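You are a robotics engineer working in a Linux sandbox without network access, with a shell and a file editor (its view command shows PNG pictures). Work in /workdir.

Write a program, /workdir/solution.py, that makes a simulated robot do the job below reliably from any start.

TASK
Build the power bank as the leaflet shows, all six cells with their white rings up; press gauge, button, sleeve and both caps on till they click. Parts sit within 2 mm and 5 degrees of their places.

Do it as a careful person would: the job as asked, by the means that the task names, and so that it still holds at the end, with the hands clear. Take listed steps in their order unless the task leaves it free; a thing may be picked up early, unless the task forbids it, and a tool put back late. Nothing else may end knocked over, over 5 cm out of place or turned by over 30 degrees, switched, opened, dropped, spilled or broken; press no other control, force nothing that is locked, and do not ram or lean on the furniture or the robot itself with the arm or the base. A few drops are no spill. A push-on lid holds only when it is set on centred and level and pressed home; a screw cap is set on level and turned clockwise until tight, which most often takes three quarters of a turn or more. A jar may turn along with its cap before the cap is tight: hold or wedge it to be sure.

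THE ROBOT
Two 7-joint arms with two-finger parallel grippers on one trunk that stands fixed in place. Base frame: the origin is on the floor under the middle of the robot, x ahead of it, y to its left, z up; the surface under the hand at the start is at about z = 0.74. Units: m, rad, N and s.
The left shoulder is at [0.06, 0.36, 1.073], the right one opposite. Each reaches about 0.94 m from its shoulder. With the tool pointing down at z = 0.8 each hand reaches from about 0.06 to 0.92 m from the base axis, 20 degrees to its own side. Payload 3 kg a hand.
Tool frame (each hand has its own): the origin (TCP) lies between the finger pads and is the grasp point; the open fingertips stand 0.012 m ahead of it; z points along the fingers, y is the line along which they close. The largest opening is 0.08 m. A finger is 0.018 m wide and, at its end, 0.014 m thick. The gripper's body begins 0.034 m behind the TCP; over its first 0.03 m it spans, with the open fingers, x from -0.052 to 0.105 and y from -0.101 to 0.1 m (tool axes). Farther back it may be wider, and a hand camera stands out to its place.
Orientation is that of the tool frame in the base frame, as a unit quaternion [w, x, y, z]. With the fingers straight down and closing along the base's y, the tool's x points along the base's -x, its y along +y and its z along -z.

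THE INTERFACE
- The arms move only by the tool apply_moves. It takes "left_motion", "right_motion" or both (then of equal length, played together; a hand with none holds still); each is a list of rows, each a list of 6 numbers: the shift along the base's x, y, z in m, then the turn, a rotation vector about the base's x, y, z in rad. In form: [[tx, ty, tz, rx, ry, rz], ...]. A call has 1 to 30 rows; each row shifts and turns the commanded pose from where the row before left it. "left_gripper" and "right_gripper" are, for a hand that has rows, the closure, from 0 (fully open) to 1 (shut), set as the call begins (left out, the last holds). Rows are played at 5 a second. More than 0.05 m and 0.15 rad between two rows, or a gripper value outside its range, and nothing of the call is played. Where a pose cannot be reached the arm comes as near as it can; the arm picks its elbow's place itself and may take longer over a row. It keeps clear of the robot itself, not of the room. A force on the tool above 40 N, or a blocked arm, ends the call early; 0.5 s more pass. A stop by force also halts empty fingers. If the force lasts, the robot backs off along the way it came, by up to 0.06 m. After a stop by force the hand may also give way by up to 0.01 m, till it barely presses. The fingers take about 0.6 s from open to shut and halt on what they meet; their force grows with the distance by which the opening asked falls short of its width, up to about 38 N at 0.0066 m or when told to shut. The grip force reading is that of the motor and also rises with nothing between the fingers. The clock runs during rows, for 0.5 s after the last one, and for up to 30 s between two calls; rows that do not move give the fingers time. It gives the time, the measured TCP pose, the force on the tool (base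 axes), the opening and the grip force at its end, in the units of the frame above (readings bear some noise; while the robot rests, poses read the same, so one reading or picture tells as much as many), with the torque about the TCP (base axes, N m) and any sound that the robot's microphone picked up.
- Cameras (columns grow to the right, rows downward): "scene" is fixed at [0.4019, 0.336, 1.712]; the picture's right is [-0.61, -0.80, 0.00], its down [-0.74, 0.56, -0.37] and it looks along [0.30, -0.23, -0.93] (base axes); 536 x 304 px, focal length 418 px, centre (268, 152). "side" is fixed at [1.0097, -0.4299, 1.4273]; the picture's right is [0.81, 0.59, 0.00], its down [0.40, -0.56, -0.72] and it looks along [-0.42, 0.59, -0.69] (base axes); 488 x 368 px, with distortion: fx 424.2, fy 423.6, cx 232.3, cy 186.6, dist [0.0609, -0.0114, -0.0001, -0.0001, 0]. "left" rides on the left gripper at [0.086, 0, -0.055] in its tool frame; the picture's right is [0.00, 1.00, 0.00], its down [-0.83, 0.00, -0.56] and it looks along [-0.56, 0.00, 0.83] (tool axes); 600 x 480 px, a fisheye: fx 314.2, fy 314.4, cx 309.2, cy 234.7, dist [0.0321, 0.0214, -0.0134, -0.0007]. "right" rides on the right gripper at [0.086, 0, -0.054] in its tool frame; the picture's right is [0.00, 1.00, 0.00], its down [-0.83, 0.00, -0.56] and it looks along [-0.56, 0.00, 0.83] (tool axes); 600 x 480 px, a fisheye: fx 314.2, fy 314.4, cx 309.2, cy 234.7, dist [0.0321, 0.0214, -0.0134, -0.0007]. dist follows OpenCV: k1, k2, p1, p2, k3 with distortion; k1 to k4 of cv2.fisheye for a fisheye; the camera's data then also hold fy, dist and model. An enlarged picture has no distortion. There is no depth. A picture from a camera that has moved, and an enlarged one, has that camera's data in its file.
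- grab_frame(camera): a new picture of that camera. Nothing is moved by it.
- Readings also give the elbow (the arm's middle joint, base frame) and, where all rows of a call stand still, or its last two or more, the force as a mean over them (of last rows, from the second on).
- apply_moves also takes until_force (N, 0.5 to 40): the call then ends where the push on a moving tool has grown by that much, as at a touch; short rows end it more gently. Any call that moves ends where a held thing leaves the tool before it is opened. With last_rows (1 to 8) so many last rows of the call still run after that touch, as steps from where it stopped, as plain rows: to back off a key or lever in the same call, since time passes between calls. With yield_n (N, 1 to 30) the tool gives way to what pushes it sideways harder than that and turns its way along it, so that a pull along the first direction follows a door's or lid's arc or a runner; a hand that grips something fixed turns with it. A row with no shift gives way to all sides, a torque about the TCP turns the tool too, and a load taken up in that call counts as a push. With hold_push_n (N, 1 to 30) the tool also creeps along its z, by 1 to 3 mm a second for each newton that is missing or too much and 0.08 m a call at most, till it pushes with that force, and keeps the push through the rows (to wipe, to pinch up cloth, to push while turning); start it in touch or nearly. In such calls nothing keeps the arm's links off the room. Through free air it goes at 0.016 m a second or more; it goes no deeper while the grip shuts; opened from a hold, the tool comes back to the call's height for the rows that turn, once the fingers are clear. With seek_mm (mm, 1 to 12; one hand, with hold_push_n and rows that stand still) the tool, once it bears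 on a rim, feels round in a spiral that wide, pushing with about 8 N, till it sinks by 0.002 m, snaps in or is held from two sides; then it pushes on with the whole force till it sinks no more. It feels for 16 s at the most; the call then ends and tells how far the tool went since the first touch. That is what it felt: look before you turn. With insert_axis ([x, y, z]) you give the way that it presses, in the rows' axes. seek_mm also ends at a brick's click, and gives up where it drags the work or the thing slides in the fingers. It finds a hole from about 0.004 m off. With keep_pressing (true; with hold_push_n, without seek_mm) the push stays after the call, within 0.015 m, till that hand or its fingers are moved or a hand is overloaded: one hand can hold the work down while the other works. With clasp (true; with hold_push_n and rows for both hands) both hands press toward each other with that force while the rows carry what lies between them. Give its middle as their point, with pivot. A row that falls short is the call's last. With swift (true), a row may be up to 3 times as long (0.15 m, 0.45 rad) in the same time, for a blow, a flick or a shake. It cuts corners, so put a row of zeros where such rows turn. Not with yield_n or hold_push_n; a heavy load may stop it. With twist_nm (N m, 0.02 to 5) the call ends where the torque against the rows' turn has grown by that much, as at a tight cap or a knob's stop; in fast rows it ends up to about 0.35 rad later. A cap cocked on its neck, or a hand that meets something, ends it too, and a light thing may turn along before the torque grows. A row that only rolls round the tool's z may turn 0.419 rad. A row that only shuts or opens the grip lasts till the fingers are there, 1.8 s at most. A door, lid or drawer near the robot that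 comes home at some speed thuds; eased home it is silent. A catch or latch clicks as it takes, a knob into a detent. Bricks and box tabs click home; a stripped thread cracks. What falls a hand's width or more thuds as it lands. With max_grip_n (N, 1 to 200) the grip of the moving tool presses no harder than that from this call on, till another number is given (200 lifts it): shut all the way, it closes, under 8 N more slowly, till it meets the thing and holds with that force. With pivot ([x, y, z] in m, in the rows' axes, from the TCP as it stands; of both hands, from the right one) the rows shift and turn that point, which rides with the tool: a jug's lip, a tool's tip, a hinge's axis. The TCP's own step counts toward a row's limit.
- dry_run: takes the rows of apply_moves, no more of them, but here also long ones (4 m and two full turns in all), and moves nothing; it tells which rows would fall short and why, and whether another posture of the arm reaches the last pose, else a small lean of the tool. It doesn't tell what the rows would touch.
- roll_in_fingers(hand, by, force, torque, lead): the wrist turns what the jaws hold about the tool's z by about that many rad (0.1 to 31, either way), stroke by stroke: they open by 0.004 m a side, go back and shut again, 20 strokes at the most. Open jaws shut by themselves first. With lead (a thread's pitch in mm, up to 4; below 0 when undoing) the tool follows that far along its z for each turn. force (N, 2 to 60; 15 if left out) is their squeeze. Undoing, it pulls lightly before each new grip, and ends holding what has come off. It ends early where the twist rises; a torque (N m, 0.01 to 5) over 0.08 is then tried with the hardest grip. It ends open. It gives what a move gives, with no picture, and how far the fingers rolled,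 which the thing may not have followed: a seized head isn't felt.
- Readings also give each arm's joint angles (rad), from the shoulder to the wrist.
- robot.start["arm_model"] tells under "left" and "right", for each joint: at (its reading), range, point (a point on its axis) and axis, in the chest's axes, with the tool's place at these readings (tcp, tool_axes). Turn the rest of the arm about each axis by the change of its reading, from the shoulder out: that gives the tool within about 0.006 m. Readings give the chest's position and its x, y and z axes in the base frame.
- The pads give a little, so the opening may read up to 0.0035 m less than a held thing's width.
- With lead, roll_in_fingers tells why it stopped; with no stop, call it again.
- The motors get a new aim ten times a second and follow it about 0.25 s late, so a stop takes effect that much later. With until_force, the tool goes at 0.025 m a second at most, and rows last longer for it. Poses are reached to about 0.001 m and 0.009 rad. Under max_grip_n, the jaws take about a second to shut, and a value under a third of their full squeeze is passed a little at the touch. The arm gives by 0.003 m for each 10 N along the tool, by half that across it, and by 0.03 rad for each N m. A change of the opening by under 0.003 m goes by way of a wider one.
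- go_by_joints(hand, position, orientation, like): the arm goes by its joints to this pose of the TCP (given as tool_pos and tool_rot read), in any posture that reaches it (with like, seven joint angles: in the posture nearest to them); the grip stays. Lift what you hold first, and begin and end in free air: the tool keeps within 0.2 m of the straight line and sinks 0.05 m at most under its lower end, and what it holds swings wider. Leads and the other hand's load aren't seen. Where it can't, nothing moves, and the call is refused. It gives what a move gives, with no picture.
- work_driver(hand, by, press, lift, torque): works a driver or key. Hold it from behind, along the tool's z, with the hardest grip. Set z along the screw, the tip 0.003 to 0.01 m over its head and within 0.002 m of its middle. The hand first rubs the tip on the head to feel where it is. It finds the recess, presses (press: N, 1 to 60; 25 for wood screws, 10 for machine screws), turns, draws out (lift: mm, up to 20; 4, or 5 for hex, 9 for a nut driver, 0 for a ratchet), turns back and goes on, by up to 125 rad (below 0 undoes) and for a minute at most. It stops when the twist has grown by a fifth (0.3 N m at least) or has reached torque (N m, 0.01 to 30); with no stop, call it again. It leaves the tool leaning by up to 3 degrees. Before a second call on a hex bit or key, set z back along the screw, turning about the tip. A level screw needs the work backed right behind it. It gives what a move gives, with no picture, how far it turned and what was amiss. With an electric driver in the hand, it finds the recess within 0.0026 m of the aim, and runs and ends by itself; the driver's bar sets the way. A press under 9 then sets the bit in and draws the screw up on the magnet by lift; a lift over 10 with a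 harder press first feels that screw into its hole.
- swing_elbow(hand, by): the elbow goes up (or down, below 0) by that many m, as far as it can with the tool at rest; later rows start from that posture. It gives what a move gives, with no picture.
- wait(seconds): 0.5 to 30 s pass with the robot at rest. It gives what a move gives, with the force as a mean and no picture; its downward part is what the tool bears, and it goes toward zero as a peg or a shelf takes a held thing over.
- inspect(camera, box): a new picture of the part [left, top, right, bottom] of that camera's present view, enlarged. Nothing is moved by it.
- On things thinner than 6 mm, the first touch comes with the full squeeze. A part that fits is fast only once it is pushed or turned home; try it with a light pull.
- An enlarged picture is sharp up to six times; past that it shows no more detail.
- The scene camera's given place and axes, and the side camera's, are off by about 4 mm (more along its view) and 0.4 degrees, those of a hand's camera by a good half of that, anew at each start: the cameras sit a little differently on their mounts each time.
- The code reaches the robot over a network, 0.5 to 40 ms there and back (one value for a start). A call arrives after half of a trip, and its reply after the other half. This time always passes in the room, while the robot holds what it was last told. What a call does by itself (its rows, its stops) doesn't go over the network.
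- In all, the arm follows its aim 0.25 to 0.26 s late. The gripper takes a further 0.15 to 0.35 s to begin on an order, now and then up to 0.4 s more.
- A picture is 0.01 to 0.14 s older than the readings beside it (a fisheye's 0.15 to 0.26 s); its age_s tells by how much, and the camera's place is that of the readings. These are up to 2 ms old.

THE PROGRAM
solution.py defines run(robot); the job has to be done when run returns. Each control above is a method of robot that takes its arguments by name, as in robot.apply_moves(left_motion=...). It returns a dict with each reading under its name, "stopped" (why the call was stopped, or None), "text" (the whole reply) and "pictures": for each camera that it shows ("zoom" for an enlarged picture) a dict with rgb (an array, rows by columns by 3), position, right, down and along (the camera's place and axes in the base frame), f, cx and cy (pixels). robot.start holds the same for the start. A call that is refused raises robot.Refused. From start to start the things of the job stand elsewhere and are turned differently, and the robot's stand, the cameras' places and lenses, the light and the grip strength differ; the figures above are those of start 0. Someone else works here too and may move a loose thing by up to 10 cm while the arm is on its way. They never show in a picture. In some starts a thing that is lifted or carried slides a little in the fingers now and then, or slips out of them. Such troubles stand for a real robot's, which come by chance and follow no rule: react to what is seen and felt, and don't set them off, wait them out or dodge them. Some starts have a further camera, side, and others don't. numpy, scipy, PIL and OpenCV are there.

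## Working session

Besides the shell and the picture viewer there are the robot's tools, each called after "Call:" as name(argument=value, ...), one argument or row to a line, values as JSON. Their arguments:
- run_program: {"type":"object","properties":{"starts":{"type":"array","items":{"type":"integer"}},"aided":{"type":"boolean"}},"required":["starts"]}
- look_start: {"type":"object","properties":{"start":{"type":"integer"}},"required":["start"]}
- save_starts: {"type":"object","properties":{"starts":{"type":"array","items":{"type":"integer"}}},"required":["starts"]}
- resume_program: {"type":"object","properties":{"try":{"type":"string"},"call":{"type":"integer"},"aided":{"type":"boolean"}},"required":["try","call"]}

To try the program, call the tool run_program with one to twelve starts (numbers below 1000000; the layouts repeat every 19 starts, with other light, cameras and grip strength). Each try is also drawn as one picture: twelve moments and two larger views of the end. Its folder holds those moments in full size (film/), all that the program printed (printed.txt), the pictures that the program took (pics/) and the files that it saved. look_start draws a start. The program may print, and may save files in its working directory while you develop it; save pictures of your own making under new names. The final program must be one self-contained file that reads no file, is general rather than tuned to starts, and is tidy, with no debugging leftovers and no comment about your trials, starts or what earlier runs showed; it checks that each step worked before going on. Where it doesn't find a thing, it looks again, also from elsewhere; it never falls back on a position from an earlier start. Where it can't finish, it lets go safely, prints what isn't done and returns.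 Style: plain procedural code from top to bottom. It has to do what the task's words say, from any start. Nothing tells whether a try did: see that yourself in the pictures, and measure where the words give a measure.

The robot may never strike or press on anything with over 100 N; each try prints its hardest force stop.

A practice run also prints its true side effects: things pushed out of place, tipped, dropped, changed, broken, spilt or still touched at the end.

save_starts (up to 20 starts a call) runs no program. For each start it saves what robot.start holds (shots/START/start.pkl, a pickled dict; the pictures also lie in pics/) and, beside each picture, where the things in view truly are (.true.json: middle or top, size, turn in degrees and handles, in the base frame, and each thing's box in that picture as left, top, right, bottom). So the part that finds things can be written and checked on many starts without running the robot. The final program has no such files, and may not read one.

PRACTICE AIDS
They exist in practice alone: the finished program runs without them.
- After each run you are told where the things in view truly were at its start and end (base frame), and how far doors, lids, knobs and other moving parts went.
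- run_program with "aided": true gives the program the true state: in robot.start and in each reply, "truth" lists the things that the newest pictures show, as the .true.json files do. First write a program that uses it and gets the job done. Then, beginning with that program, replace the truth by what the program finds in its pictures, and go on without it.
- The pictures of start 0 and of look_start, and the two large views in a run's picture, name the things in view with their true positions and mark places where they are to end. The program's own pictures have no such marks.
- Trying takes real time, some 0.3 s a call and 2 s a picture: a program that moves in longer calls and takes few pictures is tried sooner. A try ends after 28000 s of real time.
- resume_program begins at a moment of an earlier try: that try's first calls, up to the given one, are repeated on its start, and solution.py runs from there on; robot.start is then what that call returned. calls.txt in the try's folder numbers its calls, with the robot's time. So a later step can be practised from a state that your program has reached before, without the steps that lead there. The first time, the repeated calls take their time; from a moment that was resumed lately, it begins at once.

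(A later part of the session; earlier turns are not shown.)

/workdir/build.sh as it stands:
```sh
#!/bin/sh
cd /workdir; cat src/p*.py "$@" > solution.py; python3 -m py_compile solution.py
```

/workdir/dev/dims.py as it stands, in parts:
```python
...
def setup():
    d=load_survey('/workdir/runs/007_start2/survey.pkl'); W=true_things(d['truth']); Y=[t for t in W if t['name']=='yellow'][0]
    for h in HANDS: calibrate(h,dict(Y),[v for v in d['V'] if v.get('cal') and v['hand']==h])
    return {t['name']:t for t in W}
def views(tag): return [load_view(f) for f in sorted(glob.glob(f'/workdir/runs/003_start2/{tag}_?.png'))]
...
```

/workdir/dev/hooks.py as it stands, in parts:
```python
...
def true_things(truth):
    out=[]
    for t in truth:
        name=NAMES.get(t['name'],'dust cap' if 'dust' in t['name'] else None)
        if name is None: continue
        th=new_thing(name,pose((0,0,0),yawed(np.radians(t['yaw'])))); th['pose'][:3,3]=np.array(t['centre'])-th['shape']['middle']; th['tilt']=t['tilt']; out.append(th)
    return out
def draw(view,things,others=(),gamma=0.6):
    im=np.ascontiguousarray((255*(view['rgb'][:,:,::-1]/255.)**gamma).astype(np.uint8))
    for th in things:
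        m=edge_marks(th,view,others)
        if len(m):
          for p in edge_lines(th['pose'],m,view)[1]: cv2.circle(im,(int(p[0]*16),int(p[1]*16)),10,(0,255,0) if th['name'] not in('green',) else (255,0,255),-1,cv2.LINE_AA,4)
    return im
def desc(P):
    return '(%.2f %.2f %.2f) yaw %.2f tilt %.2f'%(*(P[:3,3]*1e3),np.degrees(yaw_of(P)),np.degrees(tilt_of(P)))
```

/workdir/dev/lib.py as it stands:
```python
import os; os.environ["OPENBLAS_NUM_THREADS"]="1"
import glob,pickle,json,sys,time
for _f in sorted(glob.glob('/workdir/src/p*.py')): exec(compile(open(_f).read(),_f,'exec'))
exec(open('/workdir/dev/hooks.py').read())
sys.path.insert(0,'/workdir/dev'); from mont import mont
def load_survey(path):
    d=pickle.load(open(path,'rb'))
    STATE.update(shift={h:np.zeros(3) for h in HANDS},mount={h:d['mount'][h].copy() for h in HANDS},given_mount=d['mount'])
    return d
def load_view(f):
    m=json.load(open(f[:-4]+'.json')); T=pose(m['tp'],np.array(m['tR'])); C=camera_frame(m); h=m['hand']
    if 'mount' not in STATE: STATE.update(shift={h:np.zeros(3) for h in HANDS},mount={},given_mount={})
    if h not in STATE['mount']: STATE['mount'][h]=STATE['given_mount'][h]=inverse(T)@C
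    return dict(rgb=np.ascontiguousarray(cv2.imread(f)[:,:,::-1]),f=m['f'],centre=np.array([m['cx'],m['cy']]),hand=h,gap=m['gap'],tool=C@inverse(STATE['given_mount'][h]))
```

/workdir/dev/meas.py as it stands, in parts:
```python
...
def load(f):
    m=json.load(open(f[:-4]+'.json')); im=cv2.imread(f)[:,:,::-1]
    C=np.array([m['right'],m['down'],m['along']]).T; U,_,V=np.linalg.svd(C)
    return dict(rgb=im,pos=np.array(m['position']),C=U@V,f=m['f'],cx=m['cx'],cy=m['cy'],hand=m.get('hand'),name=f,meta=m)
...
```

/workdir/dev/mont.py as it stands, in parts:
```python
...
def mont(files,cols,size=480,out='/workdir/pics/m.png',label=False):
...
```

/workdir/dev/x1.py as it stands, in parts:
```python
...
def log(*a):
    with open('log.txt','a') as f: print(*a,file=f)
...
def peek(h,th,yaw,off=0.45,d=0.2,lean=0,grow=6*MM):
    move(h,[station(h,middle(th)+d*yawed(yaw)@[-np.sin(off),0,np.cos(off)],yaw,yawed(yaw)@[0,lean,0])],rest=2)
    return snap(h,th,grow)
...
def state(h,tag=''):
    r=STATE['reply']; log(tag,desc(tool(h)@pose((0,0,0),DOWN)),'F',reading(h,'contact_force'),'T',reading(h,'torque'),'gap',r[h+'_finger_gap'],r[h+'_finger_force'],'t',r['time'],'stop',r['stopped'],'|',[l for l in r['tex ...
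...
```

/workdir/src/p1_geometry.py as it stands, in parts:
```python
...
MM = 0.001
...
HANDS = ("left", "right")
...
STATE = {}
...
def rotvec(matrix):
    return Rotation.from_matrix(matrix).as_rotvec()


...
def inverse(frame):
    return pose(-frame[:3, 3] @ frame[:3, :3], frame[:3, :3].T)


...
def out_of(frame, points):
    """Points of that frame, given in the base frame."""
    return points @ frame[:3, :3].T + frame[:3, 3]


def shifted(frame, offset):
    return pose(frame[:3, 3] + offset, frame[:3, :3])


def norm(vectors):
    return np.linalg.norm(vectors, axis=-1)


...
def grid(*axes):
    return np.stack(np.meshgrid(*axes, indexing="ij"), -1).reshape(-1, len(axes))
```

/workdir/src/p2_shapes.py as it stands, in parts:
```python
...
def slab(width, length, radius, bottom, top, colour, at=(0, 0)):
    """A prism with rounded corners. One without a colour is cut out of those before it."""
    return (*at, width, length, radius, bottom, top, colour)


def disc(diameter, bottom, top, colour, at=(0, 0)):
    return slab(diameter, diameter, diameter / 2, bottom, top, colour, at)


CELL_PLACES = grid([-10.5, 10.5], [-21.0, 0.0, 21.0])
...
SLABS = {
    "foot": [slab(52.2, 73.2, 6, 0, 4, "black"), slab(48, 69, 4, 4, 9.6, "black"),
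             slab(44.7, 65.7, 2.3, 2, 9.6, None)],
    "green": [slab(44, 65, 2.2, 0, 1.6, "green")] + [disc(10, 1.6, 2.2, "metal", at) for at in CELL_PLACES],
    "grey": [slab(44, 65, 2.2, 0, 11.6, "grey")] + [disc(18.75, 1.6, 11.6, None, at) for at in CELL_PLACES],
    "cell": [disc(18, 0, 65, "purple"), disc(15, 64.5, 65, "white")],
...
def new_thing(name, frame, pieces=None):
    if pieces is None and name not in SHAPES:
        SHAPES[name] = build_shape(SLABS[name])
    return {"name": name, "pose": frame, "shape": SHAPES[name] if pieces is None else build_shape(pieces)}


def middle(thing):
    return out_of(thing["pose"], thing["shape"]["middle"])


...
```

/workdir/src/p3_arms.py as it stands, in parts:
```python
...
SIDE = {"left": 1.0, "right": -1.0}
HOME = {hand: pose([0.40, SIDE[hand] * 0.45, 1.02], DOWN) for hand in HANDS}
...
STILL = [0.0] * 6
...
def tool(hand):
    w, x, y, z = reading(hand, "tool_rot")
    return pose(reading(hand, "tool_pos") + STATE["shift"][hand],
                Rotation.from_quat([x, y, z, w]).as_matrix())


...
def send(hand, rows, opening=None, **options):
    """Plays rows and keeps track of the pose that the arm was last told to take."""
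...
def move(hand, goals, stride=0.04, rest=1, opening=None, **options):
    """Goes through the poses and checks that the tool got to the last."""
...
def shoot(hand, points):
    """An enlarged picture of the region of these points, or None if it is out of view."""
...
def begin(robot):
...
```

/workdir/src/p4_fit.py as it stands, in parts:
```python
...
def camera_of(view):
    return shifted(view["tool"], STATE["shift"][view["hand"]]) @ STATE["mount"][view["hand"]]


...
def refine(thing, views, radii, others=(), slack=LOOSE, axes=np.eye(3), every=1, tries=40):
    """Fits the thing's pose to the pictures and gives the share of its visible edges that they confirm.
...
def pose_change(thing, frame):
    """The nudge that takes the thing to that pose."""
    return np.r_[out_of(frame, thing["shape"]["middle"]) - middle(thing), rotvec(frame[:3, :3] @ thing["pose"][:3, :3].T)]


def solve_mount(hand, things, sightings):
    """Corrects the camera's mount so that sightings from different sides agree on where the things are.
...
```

View /workdir/pics/m.png

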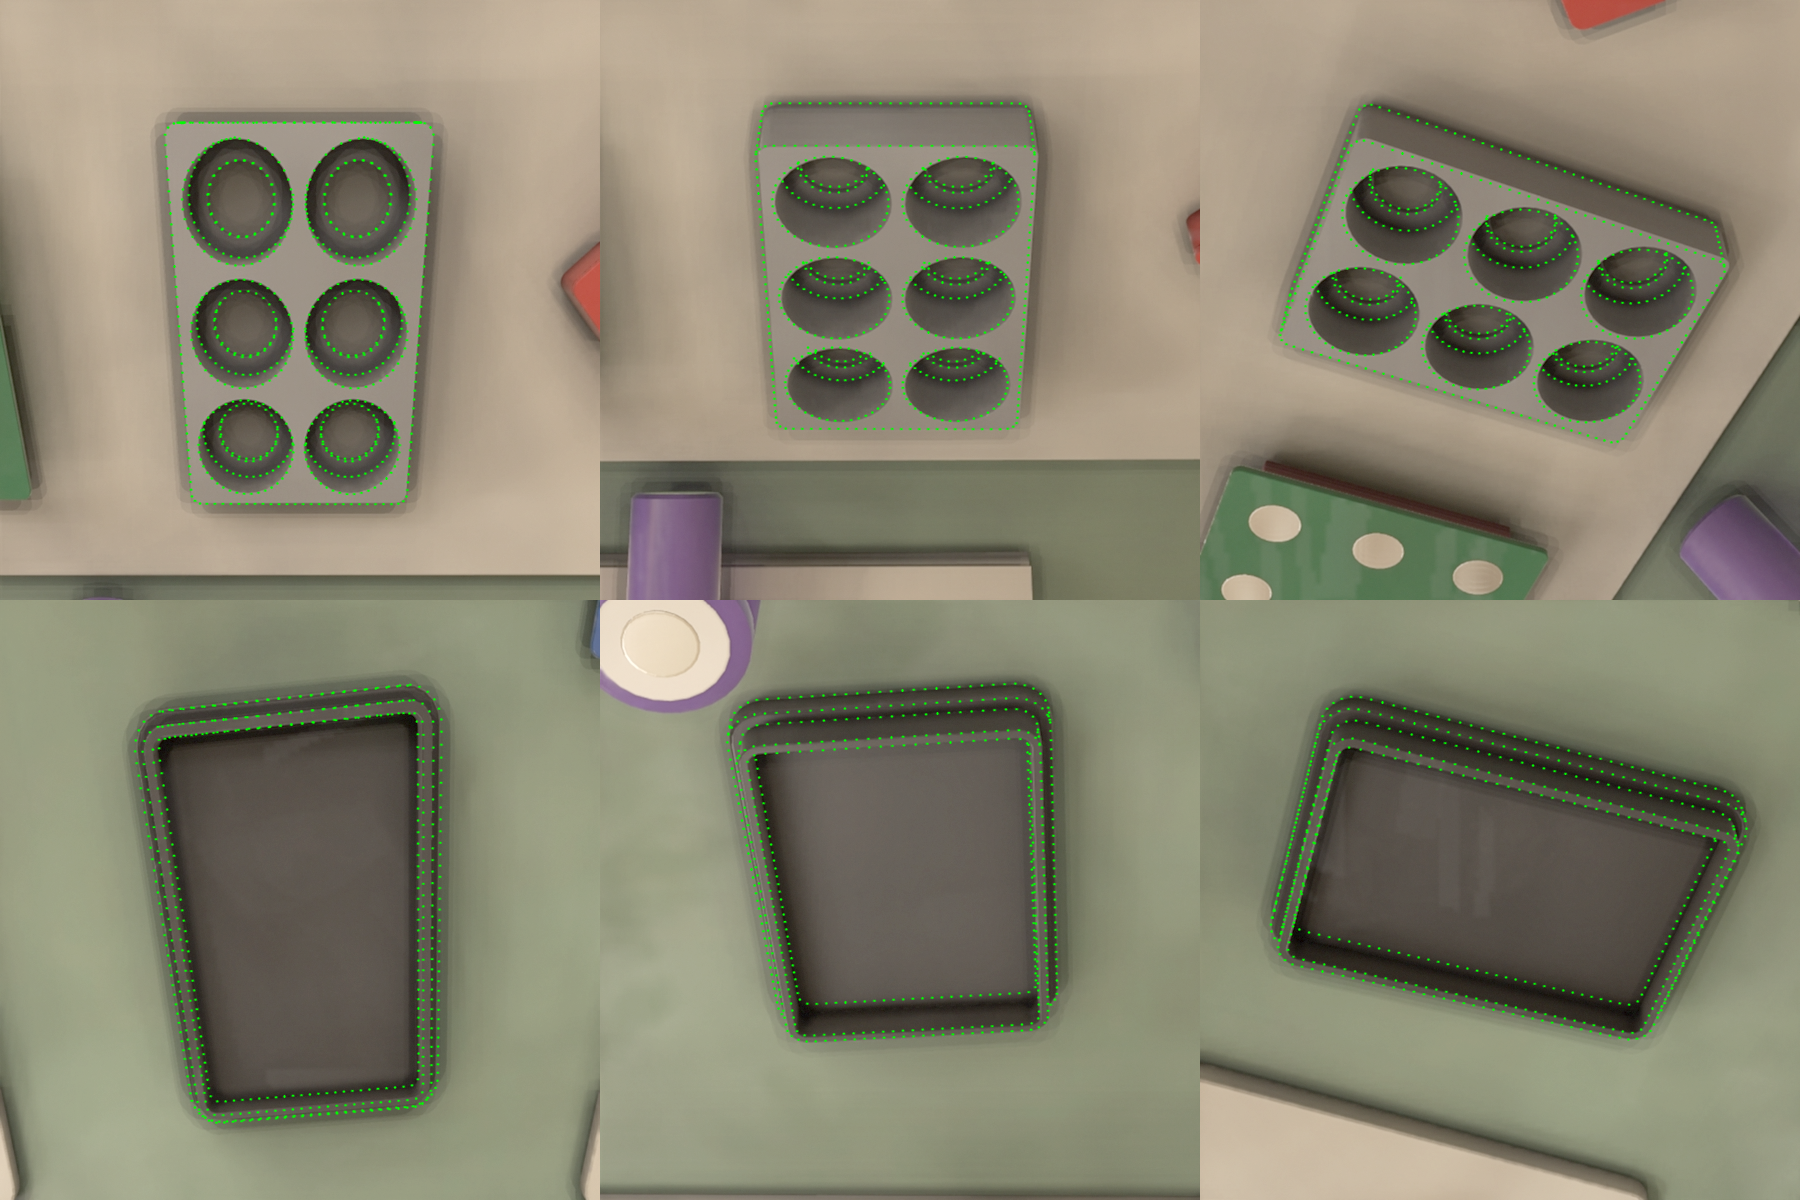

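```bash
cd /workdir && cat > dev/t3.py <<'E'
exec(open('/workdir/dev/dims.py').read())
T=setup(); h='left'
def err(): e=inverse(STATE['given_mount'][h])@STATE['mount'][h]; return e[:3,3]*1e3,rotvec(e[:3,:3])*1e3
print(err())
SL=dict(SLABS)
SL['green']=[slab(44,65,2.2,0,1.6,'green')]+[disc(10,1.6,1.9,'metal',at) for at in CELL_PLACES]
SL['grey']=[slab(44,65,2.2,0,11.6,'grey')]+[disc(18.7,2.6,11.6,None,at) for at in CELL_PLACES]+[disc(12,0,2.6,None,at) for at in CELL_PLACES]
SL['red']=[slab(44,65,2.2,0,9.6,'red')]+[disc(11.7,0,9.6,None,at) for at in CELL_PLACES]
SL['foot']=[slab(52.2,73.2,6,0,4,'black'),slab(48,69,4,4,10,'black'),slab(44.7,65.7,2.3,3,10,None)]
ths=[];VV=[]
for n in ('yellow','green','grey','foot','red'):
    th=new_thing(n,T[n]['pose'],SL[n]); V=views(n)
    sc=refine(th,V,(3,1.5,.7,.4),slack=[3*MM,3*MM,1*MM,.01,.01,.03],tries=100); ths.append(th); VV.append(V)
for it in range(2):
    S=[];sc=[]
    for i,(th,V) in enumerate(zip(ths,VV)):
        for v in V:
            c=dict(th); sc.append(refine(c,[v],(1,.6,.4))); S.append((i,v,c))
    r=solve_mount(h,ths,S); print(err())
for (i,v,c),s,rr in zip(S,sc,r.reshape(-1,6)):
    C=camera_of(v); d=pose_change(c,ths[i]['pose']); sd=np.sqrt(np.diag(np.linalg.inv(np.kron(np.eye(2),C[:3,:3]).T@c['certainty']@np.kron(np.eye(2),C[:3,:3]))))
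    print(ths[i]['name'],'%.2f %.1f'%(s,norm(rr)),d[:3]@C[:3,:3]*1e3,d[3:]@C[:3,:3]*1e3,sd*1e3,'%.3f'%norm(middle(c)-C[:3,3]))
for th,V in zip(ths,VV): print(th['name'],refine(th,V,(.5,.4)),desc(th['pose']))
E
time python3 dev/t3.py
```

```text
(array([-0.52,  0.64,  0.8 ]), array([-7.01, -1.  , -5.19]))
(array([-1.05,  3.02, -0.07]), array([ 1.11,  0.96, -0.61]))
(array([-1.05,  2.99,  0.03]), array([ 1.33,  0.97, -0.59]))
yellow 0.82 11.5 [-0.13 -0.26  0.52] [-5.79 -4.37 -3.43] [0.02 0.06 0.1  4.42 6.   4.07] 0.176
yellow 0.77 4.1 [-0.02 -0.02  0.57] [-4.1   3.45  2.43] [0.01 0.03 0.17 1.38 2.37 1.51] 0.238
yellow 0.77 18.2 [-0.31 -0.22 -0.04] [-1.96 -6.2  -1.17] [0.02 0.01 0.19 2.26 2.77 0.79] 0.220
yellow 0.70 27.5 [ 0.22  0.2  -0.29] [-3.51  6.76  3.19] [0.02 0.02 0.24 2.89 2.19 0.98] 0.219
green 0.71 9.0 [ 0.04  0.36 -0.78] [25.7   0.44  0.24] [0.02 0.06 0.1  5.25 7.1  4.36] 0.178
green 0.56 13.2 [ 0.01 -0.45 -2.43] [ 5.33 10.17  4.8 ] [0.02 0.04 0.24 1.6  2.37 1.29] 0.242
green 0.64 6.2 [ 0.05 -0.05 -0.08] [-6.05 -2.95 -2.68] [0.02 0.02 0.21 2.33 2.53 0.87] 0.219
green 0.55 6.3 [-0.08 -0.14 -0.06] [-1.51 -3.66  0.9 ] [0.02 0.02 0.25 2.88 2.5  1.08] 0.221
grey 0.57 9.2 [ 0.12 -0.21  0.55] [-4.14 -0.31 -0.39] [0.02 0.05 0.1  2.94 3.15 2.03] 0.175
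grey 0.48 3.8 [-0.06 -0.    0.45] [-1.78 -0.39 -0.56] [0.02 0.04 0.23 1.55 2.09 1.18] 0.239
grey 0.50 7.8 [-0.14 -0.1   0.45] [1.32 0.27 0.87] [0.02 0.02 0.18 1.93 2.33 0.93] 0.219
grey 0.45 3.6 [ 0.03 -0.09  0.46] [ 1.78 -2.07 -0.6 ] [0.02 0.02 0.21 2.14 2.15 1.  ] 0.220
foot 0.51 11.0 [-0.12  0.13 -0.34] [ -0.8  -16.21 -10.69] [0.02 0.06 0.08 3.09 4.11 2.83] 0.176
foot 0.38 7.9 [0.12 0.   0.59] [-1.47  6.04  1.77] [0.02 0.03 0.17 1.34 2.09 1.4 ] 0.238
foot 0.42 3.8 [ 0.05 -0.09  0.05] [-2.76 -2.29 -0.57] [0.02 0.02 0.13 1.75 2.22 0.93] 0.220
foot 0.39 7.1 [-0.05 -0.07 -0.84] [3.72 3.43 1.15] [0.02 0.02 0.18 2.35 1.86 1.  ] 0.221
red 0.72 6.8 [ 0.01 -0.    0.08] [  8.84 -12.5   -7.79] [0.02 0.05 0.1  3.59 3.26 1.98] 0.179
red 0.66 11.9 [-0.03 -0.25  0.18] [ 0.77  0.83 -0.89] [0.02 0.03 0.19 1.8  1.77 0.92] 0.241
red 0.73 5.8 [0.07 0.   0.28] [-2.26  0.83 -0.25] [0.02 0.02 0.16 1.76 1.97 1.16] 0.223
red 0.68 7.9 [ 0.12 -0.1  -0.29] [-1.17 -3.31  0.14] [0.02 0.02 0.14 1.84 2.56 0.79] 0.223
yellow 0.5680937767028809 (635.05 44.17 755.21) yaw -90.02 tilt 0.35
green 0.5620443224906921 (785.29 253.99 754.57) yaw -89.95 tilt 0.67
grey 0.43358922004699707 (785.29 330.91 745.64) yaw -90.02 tilt 0.30
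foot 0.3787868320941925 (779.70 148.93 740.71) yaw -85.22 tilt 0.53
red 0.6061375737190247 (771.31 419.04 745.82) yaw -136.51 tilt 0.23
real	0m7.706s
user	0m7.491s
sys	0m0.272s
```

```bash
cd /workdir && ls runs/009_start2/pics | head -8; cat runs/009_start2/pics/$(ls runs/009_start2/pics | grep json | head -1); cat > dev/t4.py <<'E'
exec(open('/workdir/dev/lib.py').read())
s=pickle.load(open('runs/009_start2/state.pkl','rb')); e=inverse(s['given']['left'])@s['mount']['left']; print(e[:3,3]*1e3,rotvec(e[:3,:3])*1e3); print(s['given']['left'][:3,3]*1e3, s['given']['left'][:3,:3]*100)
d=pickle.load(open('runs/007_start2/survey.pkl','rb')); print(d['mount']['left'][:3,3]*1e3,d['mount']['left'][:3,:3]*100)
for k in (0,1,3): d=pickle.load(open(f'runs/007_start{k}/survey.pkl','rb')); print(d['mount']['left'][:3,3]*1e3,d['mount']['right'][:3,3]*1e3)
E
python3 dev/t4.py; cat dev/e2.py | head -30
```

```text
000_left.json
000_left.png
000_right.json
000_right.png
000_scene.json
000_scene.png
000_side.json
000_side.png
{"position": [0.3763, 0.3445, 1.0618], "right": [-0.001, 1.0, -0.0012], "down": [0.8268, 0.0015, 0.5626], "along": [0.5626, -0.0004, -0.8268], "f": 314.2, "cx": 309.2, "cy": 234.7, "fy": 314.4, "dist": [0.0321, 0.0214, -0.0134, -0.0007], "model": "fisheye", "age_s": 0.242}[-3.83  4.2  -0.72] [ 7.31 13.74  1.23]
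[ 85.7  -0.9 -55. ] [[  0.1  -82.68 -56.26]
 [100.     0.15  -0.04]
 [  0.12 -56.26  82.68]]
[ 85.7  -0.9 -55. ] [[  0.1  -82.68 -56.26]
 [100.     0.15  -0.04]
 [  0.12 -56.26  82.68]]
[ 86.    1.2 -55.4] [ 85.3  -0.4 -55.7]
[ 86.3   0.2 -55.2] [ 85.4   0.  -55.7]
[ 85.1  -0.3 -55.3] [ 86.4   0.1 -55.5]
def err(h,p,R):
    q,Q=pose(h); return np.r_[(q-p)*1e3, Rot.from_matrix(Q@R.T).as_rotvec()*1e3].round(1)
def run(robot):
    np.set_printoptions(suppress=True,linewidth=200)
    init(robot); h='left'; rng=np.random.default_rng(0); Z=[0]*6
    goto('right',[0.45,-0.3,1.0],DOWN)
    for mode in ('plain','dither','slow'):
      for k in range(2):
        p=np.array([0.68,0.1,0.9])+rng.normal(size=3)*0.01; R=Rz(rng.normal()*0.5)@DOWN
        goto(h,p+[0,0,0.03],R); goto(h,p,R); print(mode,err(h,p,R))
        call(h,[Z]*2); print('   rest',err(h,p,R))
        for it in range(5):
            e=-err(h,p,R)*1e-3
            if mode=='plain': rows=[e,Z]
            if mode=='dither':
                a=np.array([0.002,0.002,0.002,0,0,0.01]); rows=[e+a,-1.6*a,0.9*a,-0.3*a,Z]
            if mode=='slow':
                a=np.array([0,0,0.003,0,0,0]); rows=[e+a]+[-a/3]*3+[Z]
            call(h,rows); print('   ',err(h,p,R))
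    p,R=pose(h)
    for k in range(6):
        call(h,[[0,0,-0.002,0,0,0]]*2); p=p-[0,0,0.004]; print('desc',err(h,p,R))
    for k in range(3):
        r=call(h,[[0,0,-0.001,0,0,0]]*4,until_force=3); p=p-[0,0,0.004]; print('desc uf',err(h,p,R),r['time'],r['left_contact_force'])
    for k in range(8):
        call(h,[[0.0003,0,0,0,0,0]]); p=p+[0.0003,0,0]; print('x',err(h,p,R))
    for k in range(8):
        call(h,[[0,0.0003,0,0,0,0]]); p=p+[0,0.0003,0]; print('y',err(h,p,R))
    for g in (0.25,0.5,0.75,0.9,0.7,1.0,0.5):
        r=call(h,[Z],grip=g); print(g,r['left_finger_gap'],r['left_finger_force'],r['time'])
```

```bash
cd /workdir && cat > dev/e8.py <<'E'
def run(robot):
    begin(robot); W=true_things(robot.start['truth']); T={t['name']:t for t in W}; V=[]
    for k in HANDS: move(k,[HOME[k]])
    for h in HANDS:
        y=T['yellow']
        for i,(yaw,lean,off,d) in enumerate([(-1.2,0,0.45,0.2),(-1.0,0,0.3,0.33),(0,0.35,0.25,0.24),(0,0,0.6,0.34),(0,0,0.7,0.17),(0,-0.35,0.65,0.21),(1.2,0,0.45,0.2),(1.2,0,0.2,0.3)]):
            try: v=peek(h,y,yaw-0.4*SIDE[h],off,d,lean); v['kind']='cal'; V.append(v)
            except Trouble as e: log(e,h,i)
            if i==3:
                for gap,ys in ((0.08,[-46]),(0.08,[46]),(0.08,[-50,50]),(0,[0]),(0.04,[-26,26])):
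                    send(h,[STILL]*6,opening=gap)
                    v=shoot(h,out_of(tool(h),grid([-10,10],[min(ys)-10,max(ys)+10],[-8,13])*MM)); v['kind']='finger'; V.append(v)
                send(h,[STILL],opening=.08)
        move(h,[shifted(tool(h),[0,0,1.0-tool(h)[2,3]]),HOME[h]])
    pickle.dump(dict(V=V,mount=STATE['mount'],truth=robot.start.get('truth')),open('survey.pkl','wb'))
E
./build.sh dev/hooks.py dev/x1.py dev/e8.py
```

```text
(no output)
```

Call:
run_program(
  starts=[2,0,1,7],
  aided=true,
)

```text
start 2: the program ran to its end; ended at 72 s after 58 calls; force stops 0; side effects: none; picture: runs/010_start2/film.png
truly, at the start (base frame, m): case foot middle [0.779, 0.15, 0.745], turned -85.0 degrees; green contact board middle [0.785, 0.255, 0.755], turned -90.0 degrees; grey cell spacer middle [0.785, 0.332, 0.751], turned -90.0 degrees; red cell spacer middle [0.771, 0.42, 0.753], turned -137.0 degrees; round cell middle [0.693, 0.125, 0.772], turned -117.0 degrees; round cell middle [0.616, 0.478, 0.772], turned 15.0 degrees; round cell middle [0.87, 0.287, 0.77], turned -89.0 degrees; round cell middle [0.583, 0.226, 0.777], turned -101.0 degrees; round cell middle [0.795, 0.492, 0.772], turned 33.0 degrees; round cell middle [0.655, 0.334, 0.777], turned -95.0 degrees; yellow contact board middle [0.635, 0.045, 0.755], turned -90.0 degrees; blue power board middle [0.717, 0.229, 0.751], turned -1.0 degrees; charge gauge middle [0.838, -0.106, 0.75], turned 170.0 degrees; orange button middle [0.566, -0.016, 0.745], turned 91.0 degrees; case sleeve middle [0.734, -0.015, 0.785], turned -32.0 degrees; top cap middle [0.704, -0.201, 0.744], turned -78.0 degrees
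truly, at the end (base frame, m): case foot middle [0.779, 0.15, 0.745], turned -85.0 degrees; green contact board middle [0.785, 0.255, 0.755], turned -90.0 degrees; grey cell spacer middle [0.785, 0.332, 0.751], turned -90.0 degrees; red cell spacer middle [0.771, 0.42, 0.753], turned -137.0 degrees; round cell middle [0.693, 0.125, 0.772], turned -117.0 degrees; round cell middle [0.616, 0.478, 0.772], turned 15.0 degrees; round cell middle [0.87, 0.287, 0.77], turned -89.0 degrees; round cell middle [0.583, 0.226, 0.777], turned -101.0 degrees; round cell middle [0.795, 0.492, 0.772], turned 33.0 degrees; round cell middle [0.655, 0.334, 0.777], turned -95.0 degrees; yellow contact board middle [0.635, 0.045, 0.755], turned -90.0 degrees; blue power board middle [0.717, 0.229, 0.751], turned -1.0 degrees; charge gauge middle [0.838, -0.106, 0.75], turned 170.0 degrees; orange button middle [0.566, -0.016, 0.745], turned 91.0 degrees; case sleeve middle [0.734, -0.015, 0.785], turned -32.0 degrees; top cap middle [0.704, -0.201, 0.744], turned -78.0 degrees

start 0: the program ran to its end; ended at 72 s after 58 calls; force stops 0; side effects: none; picture: runs/010_start0/film.png
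truly, at the start (base frame, m): case foot middle [0.766, 0.156, 0.745], turned -105.0 degrees; green contact board middle [0.785, 0.255, 0.755], turned -90.0 degrees; grey cell spacer middle [0.662, 0.203, 0.75], turned 123.0 degrees; red cell spacer middle [0.839, 0.408, 0.753], turned -96.0 degrees; round cell middle [0.836, 0.164, 0.772], turned 121.0 degrees; round cell middle [0.804, 0.336, 0.777], turned 125.0 degrees; round cell middle [0.867, 0.334, 0.769], turned 69.0 degrees; round cell middle [0.678, 0.477, 0.772], turned -52.0 degrees; round cell middle [0.618, 0.431, 0.777], turned 89.0 degrees; round cell middle [0.636, 0.134, 0.772], turned -62.0 degrees; yellow contact board middle [0.625, 0.052, 0.755], turned -90.0 degrees; blue power board middle [0.587, -0.125, 0.751], turned 158.0 degrees; charge gauge middle [0.742, -0.187, 0.745], turned -71.0 degrees; orange button middle [0.687, -0.184, 0.745], turned 44.0 degrees; case sleeve middle [0.816, 0.068, 0.784], turned 4.0 degrees; top cap middle [0.832, -0.111, 0.748], turned 77.0 degrees
truly, at the end (base frame, m): case foot middle [0.766, 0.156, 0.745], turned -105.0 degrees; green contact board middle [0.785, 0.255, 0.755], turned -90.0 degrees; grey cell spacer middle [0.662, 0.203, 0.75], turned 123.0 degrees; red cell spacer middle [0.839, 0.408, 0.753], turned -96.0 degrees; round cell middle [0.836, 0.164, 0.772], turned 121.0 degrees; round cell middle [0.804, 0.336, 0.777], turned 125.0 degrees; round cell middle [0.867, 0.334, 0.769], turned 69.0 degrees; round cell middle [0.678, 0.477, 0.772], turned -52.0 degrees; round cell middle [0.618, 0.431, 0.777], turned 89.0 degrees; round cell middle [0.636, 0.134, 0.772], turned -62.0 degrees; yellow contact board middle [0.625, 0.052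, 0.755], turned -90.0 degrees; blue power board middle [0.587, -0.125, 0.751], turned 158.0 degrees; charge gauge middle [0.742, -0.187, 0.745], turned -71.0 degrees; orange button middle [0.687, -0.184, 0.745], turned 44.0 degrees; case sleeve middle [0.816, 0.068, 0.784], turned 4.0 degrees; top cap middle [0.832, -0.111, 0.748], turned 77.0 degrees

start 1: the program ran to its end; ended at 74 s after 58 calls; force stops 0; side effects: none; picture: runs/010_start1/film.png
truly, at the start (base frame, m): case foot middle [0.61, 0.195, 0.745], turned 64.0 degrees; green contact board middle [0.785, 0.305, 0.755], turned -90.0 degrees; grey cell spacer middle [0.613, 0.535, 0.746], turned -130.0 degrees; red cell spacer middle [0.856, 0.51, 0.751], turned 104.0 degrees; round cell middle [0.554, 0.126, 0.772], turned -89.0 degrees; round cell middle [0.773, 0.231, 0.772], turned -156.0 degrees; round cell middle [0.715, 0.303, 0.777], turned 80.0 degrees; round cell middle [0.77, 0.55, 0.772], turned -80.0 degrees; round cell middle [0.934, 0.455, 0.772], turned 98.0 degrees; round cell middle [0.651, 0.29, 0.777], turned 54.0 degrees; yellow contact board middle [0.635, 0.095, 0.755], turned -90.0 degrees; blue power board middle [0.705, 0.225, 0.746], turned 111.0 degrees; charge gauge middle [0.687, -0.086, 0.75], turned 73.0 degrees; orange button middle [0.718, 0.114, 0.75], turned 162.0 degrees; case sleeve middle [0.914, -0.076, 0.78], turned 103.0 degrees; top cap middle [0.799, 0.127, 0.749], turned -18.0 degrees
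truly, at the end (base frame, m): case foot middle [0.61, 0.195, 0.745], turned 64.0 degrees; green contact board middle [0.785, 0.305, 0.755], turned -90.0 degrees; grey cell spacer middle [0.613, 0.535, 0.746], turned -130.0 degrees; red cell spacer middle [0.856, 0.51, 0.751], turned 104.0 degrees; round cell middle [0.554, 0.126, 0.772], turned -89.0 degrees; round cell middle [0.773, 0.231, 0.772], turned -156.0 degrees; round cell middle [0.715, 0.303, 0.777], turned 80.0 degrees; round cell middle [0.77, 0.55, 0.772], turned -80.0 degrees; round cell middle [0.934, 0.455, 0.772], turned 98.0 degrees; round cell middle [0.651, 0.29, 0.777], turned 54.0 degrees; yellow contact board middle [0.635, 0.095, 0.755], turned -90.0 degrees; blue power board middle [0.705, 0.225, 0.746], turned 111.0 degrees; charge gauge middle [0.687, -0.086, 0.75], turned 73.0 degrees; orange button middle [0.718, 0.114, 0.75], turned 162.0 degrees; case sleeve middle [0.914, -0.076, 0.78], turned 103.0 degrees; top cap middle [0.799, 0.127, 0.749], turned -18.0 degrees

start 7: the program ran to its end; ended at 71 s after 58 calls; force stops 0; side effects: none; picture: runs/010_start7/film.png
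truly, at the start (base frame, m): case foot middle [0.747, 0.168, 0.745], turned -99.0 degrees; green contact board middle [0.785, 0.255, 0.755], turned -90.0 degrees; grey cell spacer middle [0.756, 0.336, 0.751], turned -145.0 degrees; red cell spacer middle [0.734, 0.504, 0.748], turned 91.0 degrees; round cell middle [0.786, 0.432, 0.777], turned 75.0 degrees; round cell middle [0.724, 0.234, 0.777], turned -10.0 degrees; round cell middle [0.602, 0.475, 0.772], turned -120.0 degrees; round cell middle [0.605, 0.22, 0.777], turned 34.0 degrees; round cell middle [0.873, 0.398, 0.772], turned 15.0 degrees; round cell middle [0.665, 0.218, 0.777], turned 21.0 degrees; yellow contact board middle [0.635, 0.045, 0.755], turned -90.0 degrees; blue power board middle [0.628, 0.118, 0.756], turned -47.0 degrees; charge gauge middle [0.552, 0.1, 0.745], turned -119.0 degrees; orange button middle [0.924, -0.185, 0.745], turned 165.0 degrees; case sleeve middle [0.712, -0.183, 0.783], turned 20.0 degrees; top cap middle [0.644, 0.113, 0.747], turned 161.0 degrees
truly, at the end (base frame, m): case foot middle [0.747, 0.168, 0.745], turned -99.0 degrees; green contact board middle [0.785, 0.255, 0.755], turned -90.0 degrees; grey cell spacer middle [0.756, 0.336, 0.751], turned -145.0 degrees; red cell spacer middle [0.734, 0.504, 0.748], turned 91.0 degrees; round cell middle [0.786, 0.432, 0.777], turned 75.0 degrees; round cell middle [0.724, 0.234, 0.777], turned -10.0 degrees; round cell middle [0.602, 0.475, 0.772], turned -120.0 degrees; round cell middle [0.605, 0.22, 0.777], turned 34.0 degrees; round cell middle [0.873, 0.398, 0.772], turned 15.0 degrees; round cell middle [0.665, 0.218, 0.777], turned 21.0 degrees; yellow contact board middle [0.635, 0.045,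 0.755], turned -90.0 degrees; blue power board middle [0.628, 0.118, 0.756], turned -47.0 degrees; charge gauge middle [0.552, 0.1, 0.745], turned -119.0 degrees; orange button middle [0.924, -0.185, 0.745], turned 165.0 degrees; case sleeve middle [0.712, -0.183, 0.783], turned 20.0 degrees; top cap middle [0.644, 0.113, 0.747], turned 161.0 degrees
```

```bash
cd /workdir && cat runs/010*/log.txt; cat > dev/t4.py <<'E'
exec(open('/workdir/dev/lib.py').read())
ims=[]
for s in (2,0):
    d=load_survey(f'runs/010_start{s}/survey.pkl'); F=[v for v in d['V'] if v['kind']=='finger']; print([(v['gap'],round(v['f'])) for v in F])
    ims+=[draw(F[i],[]) for i in (1,2,3)]
mont(ims,3,600)
E
python3 dev/t4.py
```

```text
[(0.0799, 1338), (0.0799, 1322), (0.0799, 390), (0.0, 1616), (0.04, 653), (0.0799, 1330), (0.0799, 1344), (0.0799, 393), (0.0, 1624), (0.0399, 659)]
[(0.0804, 1318), (0.0804, 1351), (0.0804, 391), (0.0001, 1616), (0.0402, 656), (0.08, 1340), (0.08, 1332), (0.08, 392), (0.0, 1628), (0.0401, 657)]cat: 'runs/010*/log.txt': No such file or directory
```

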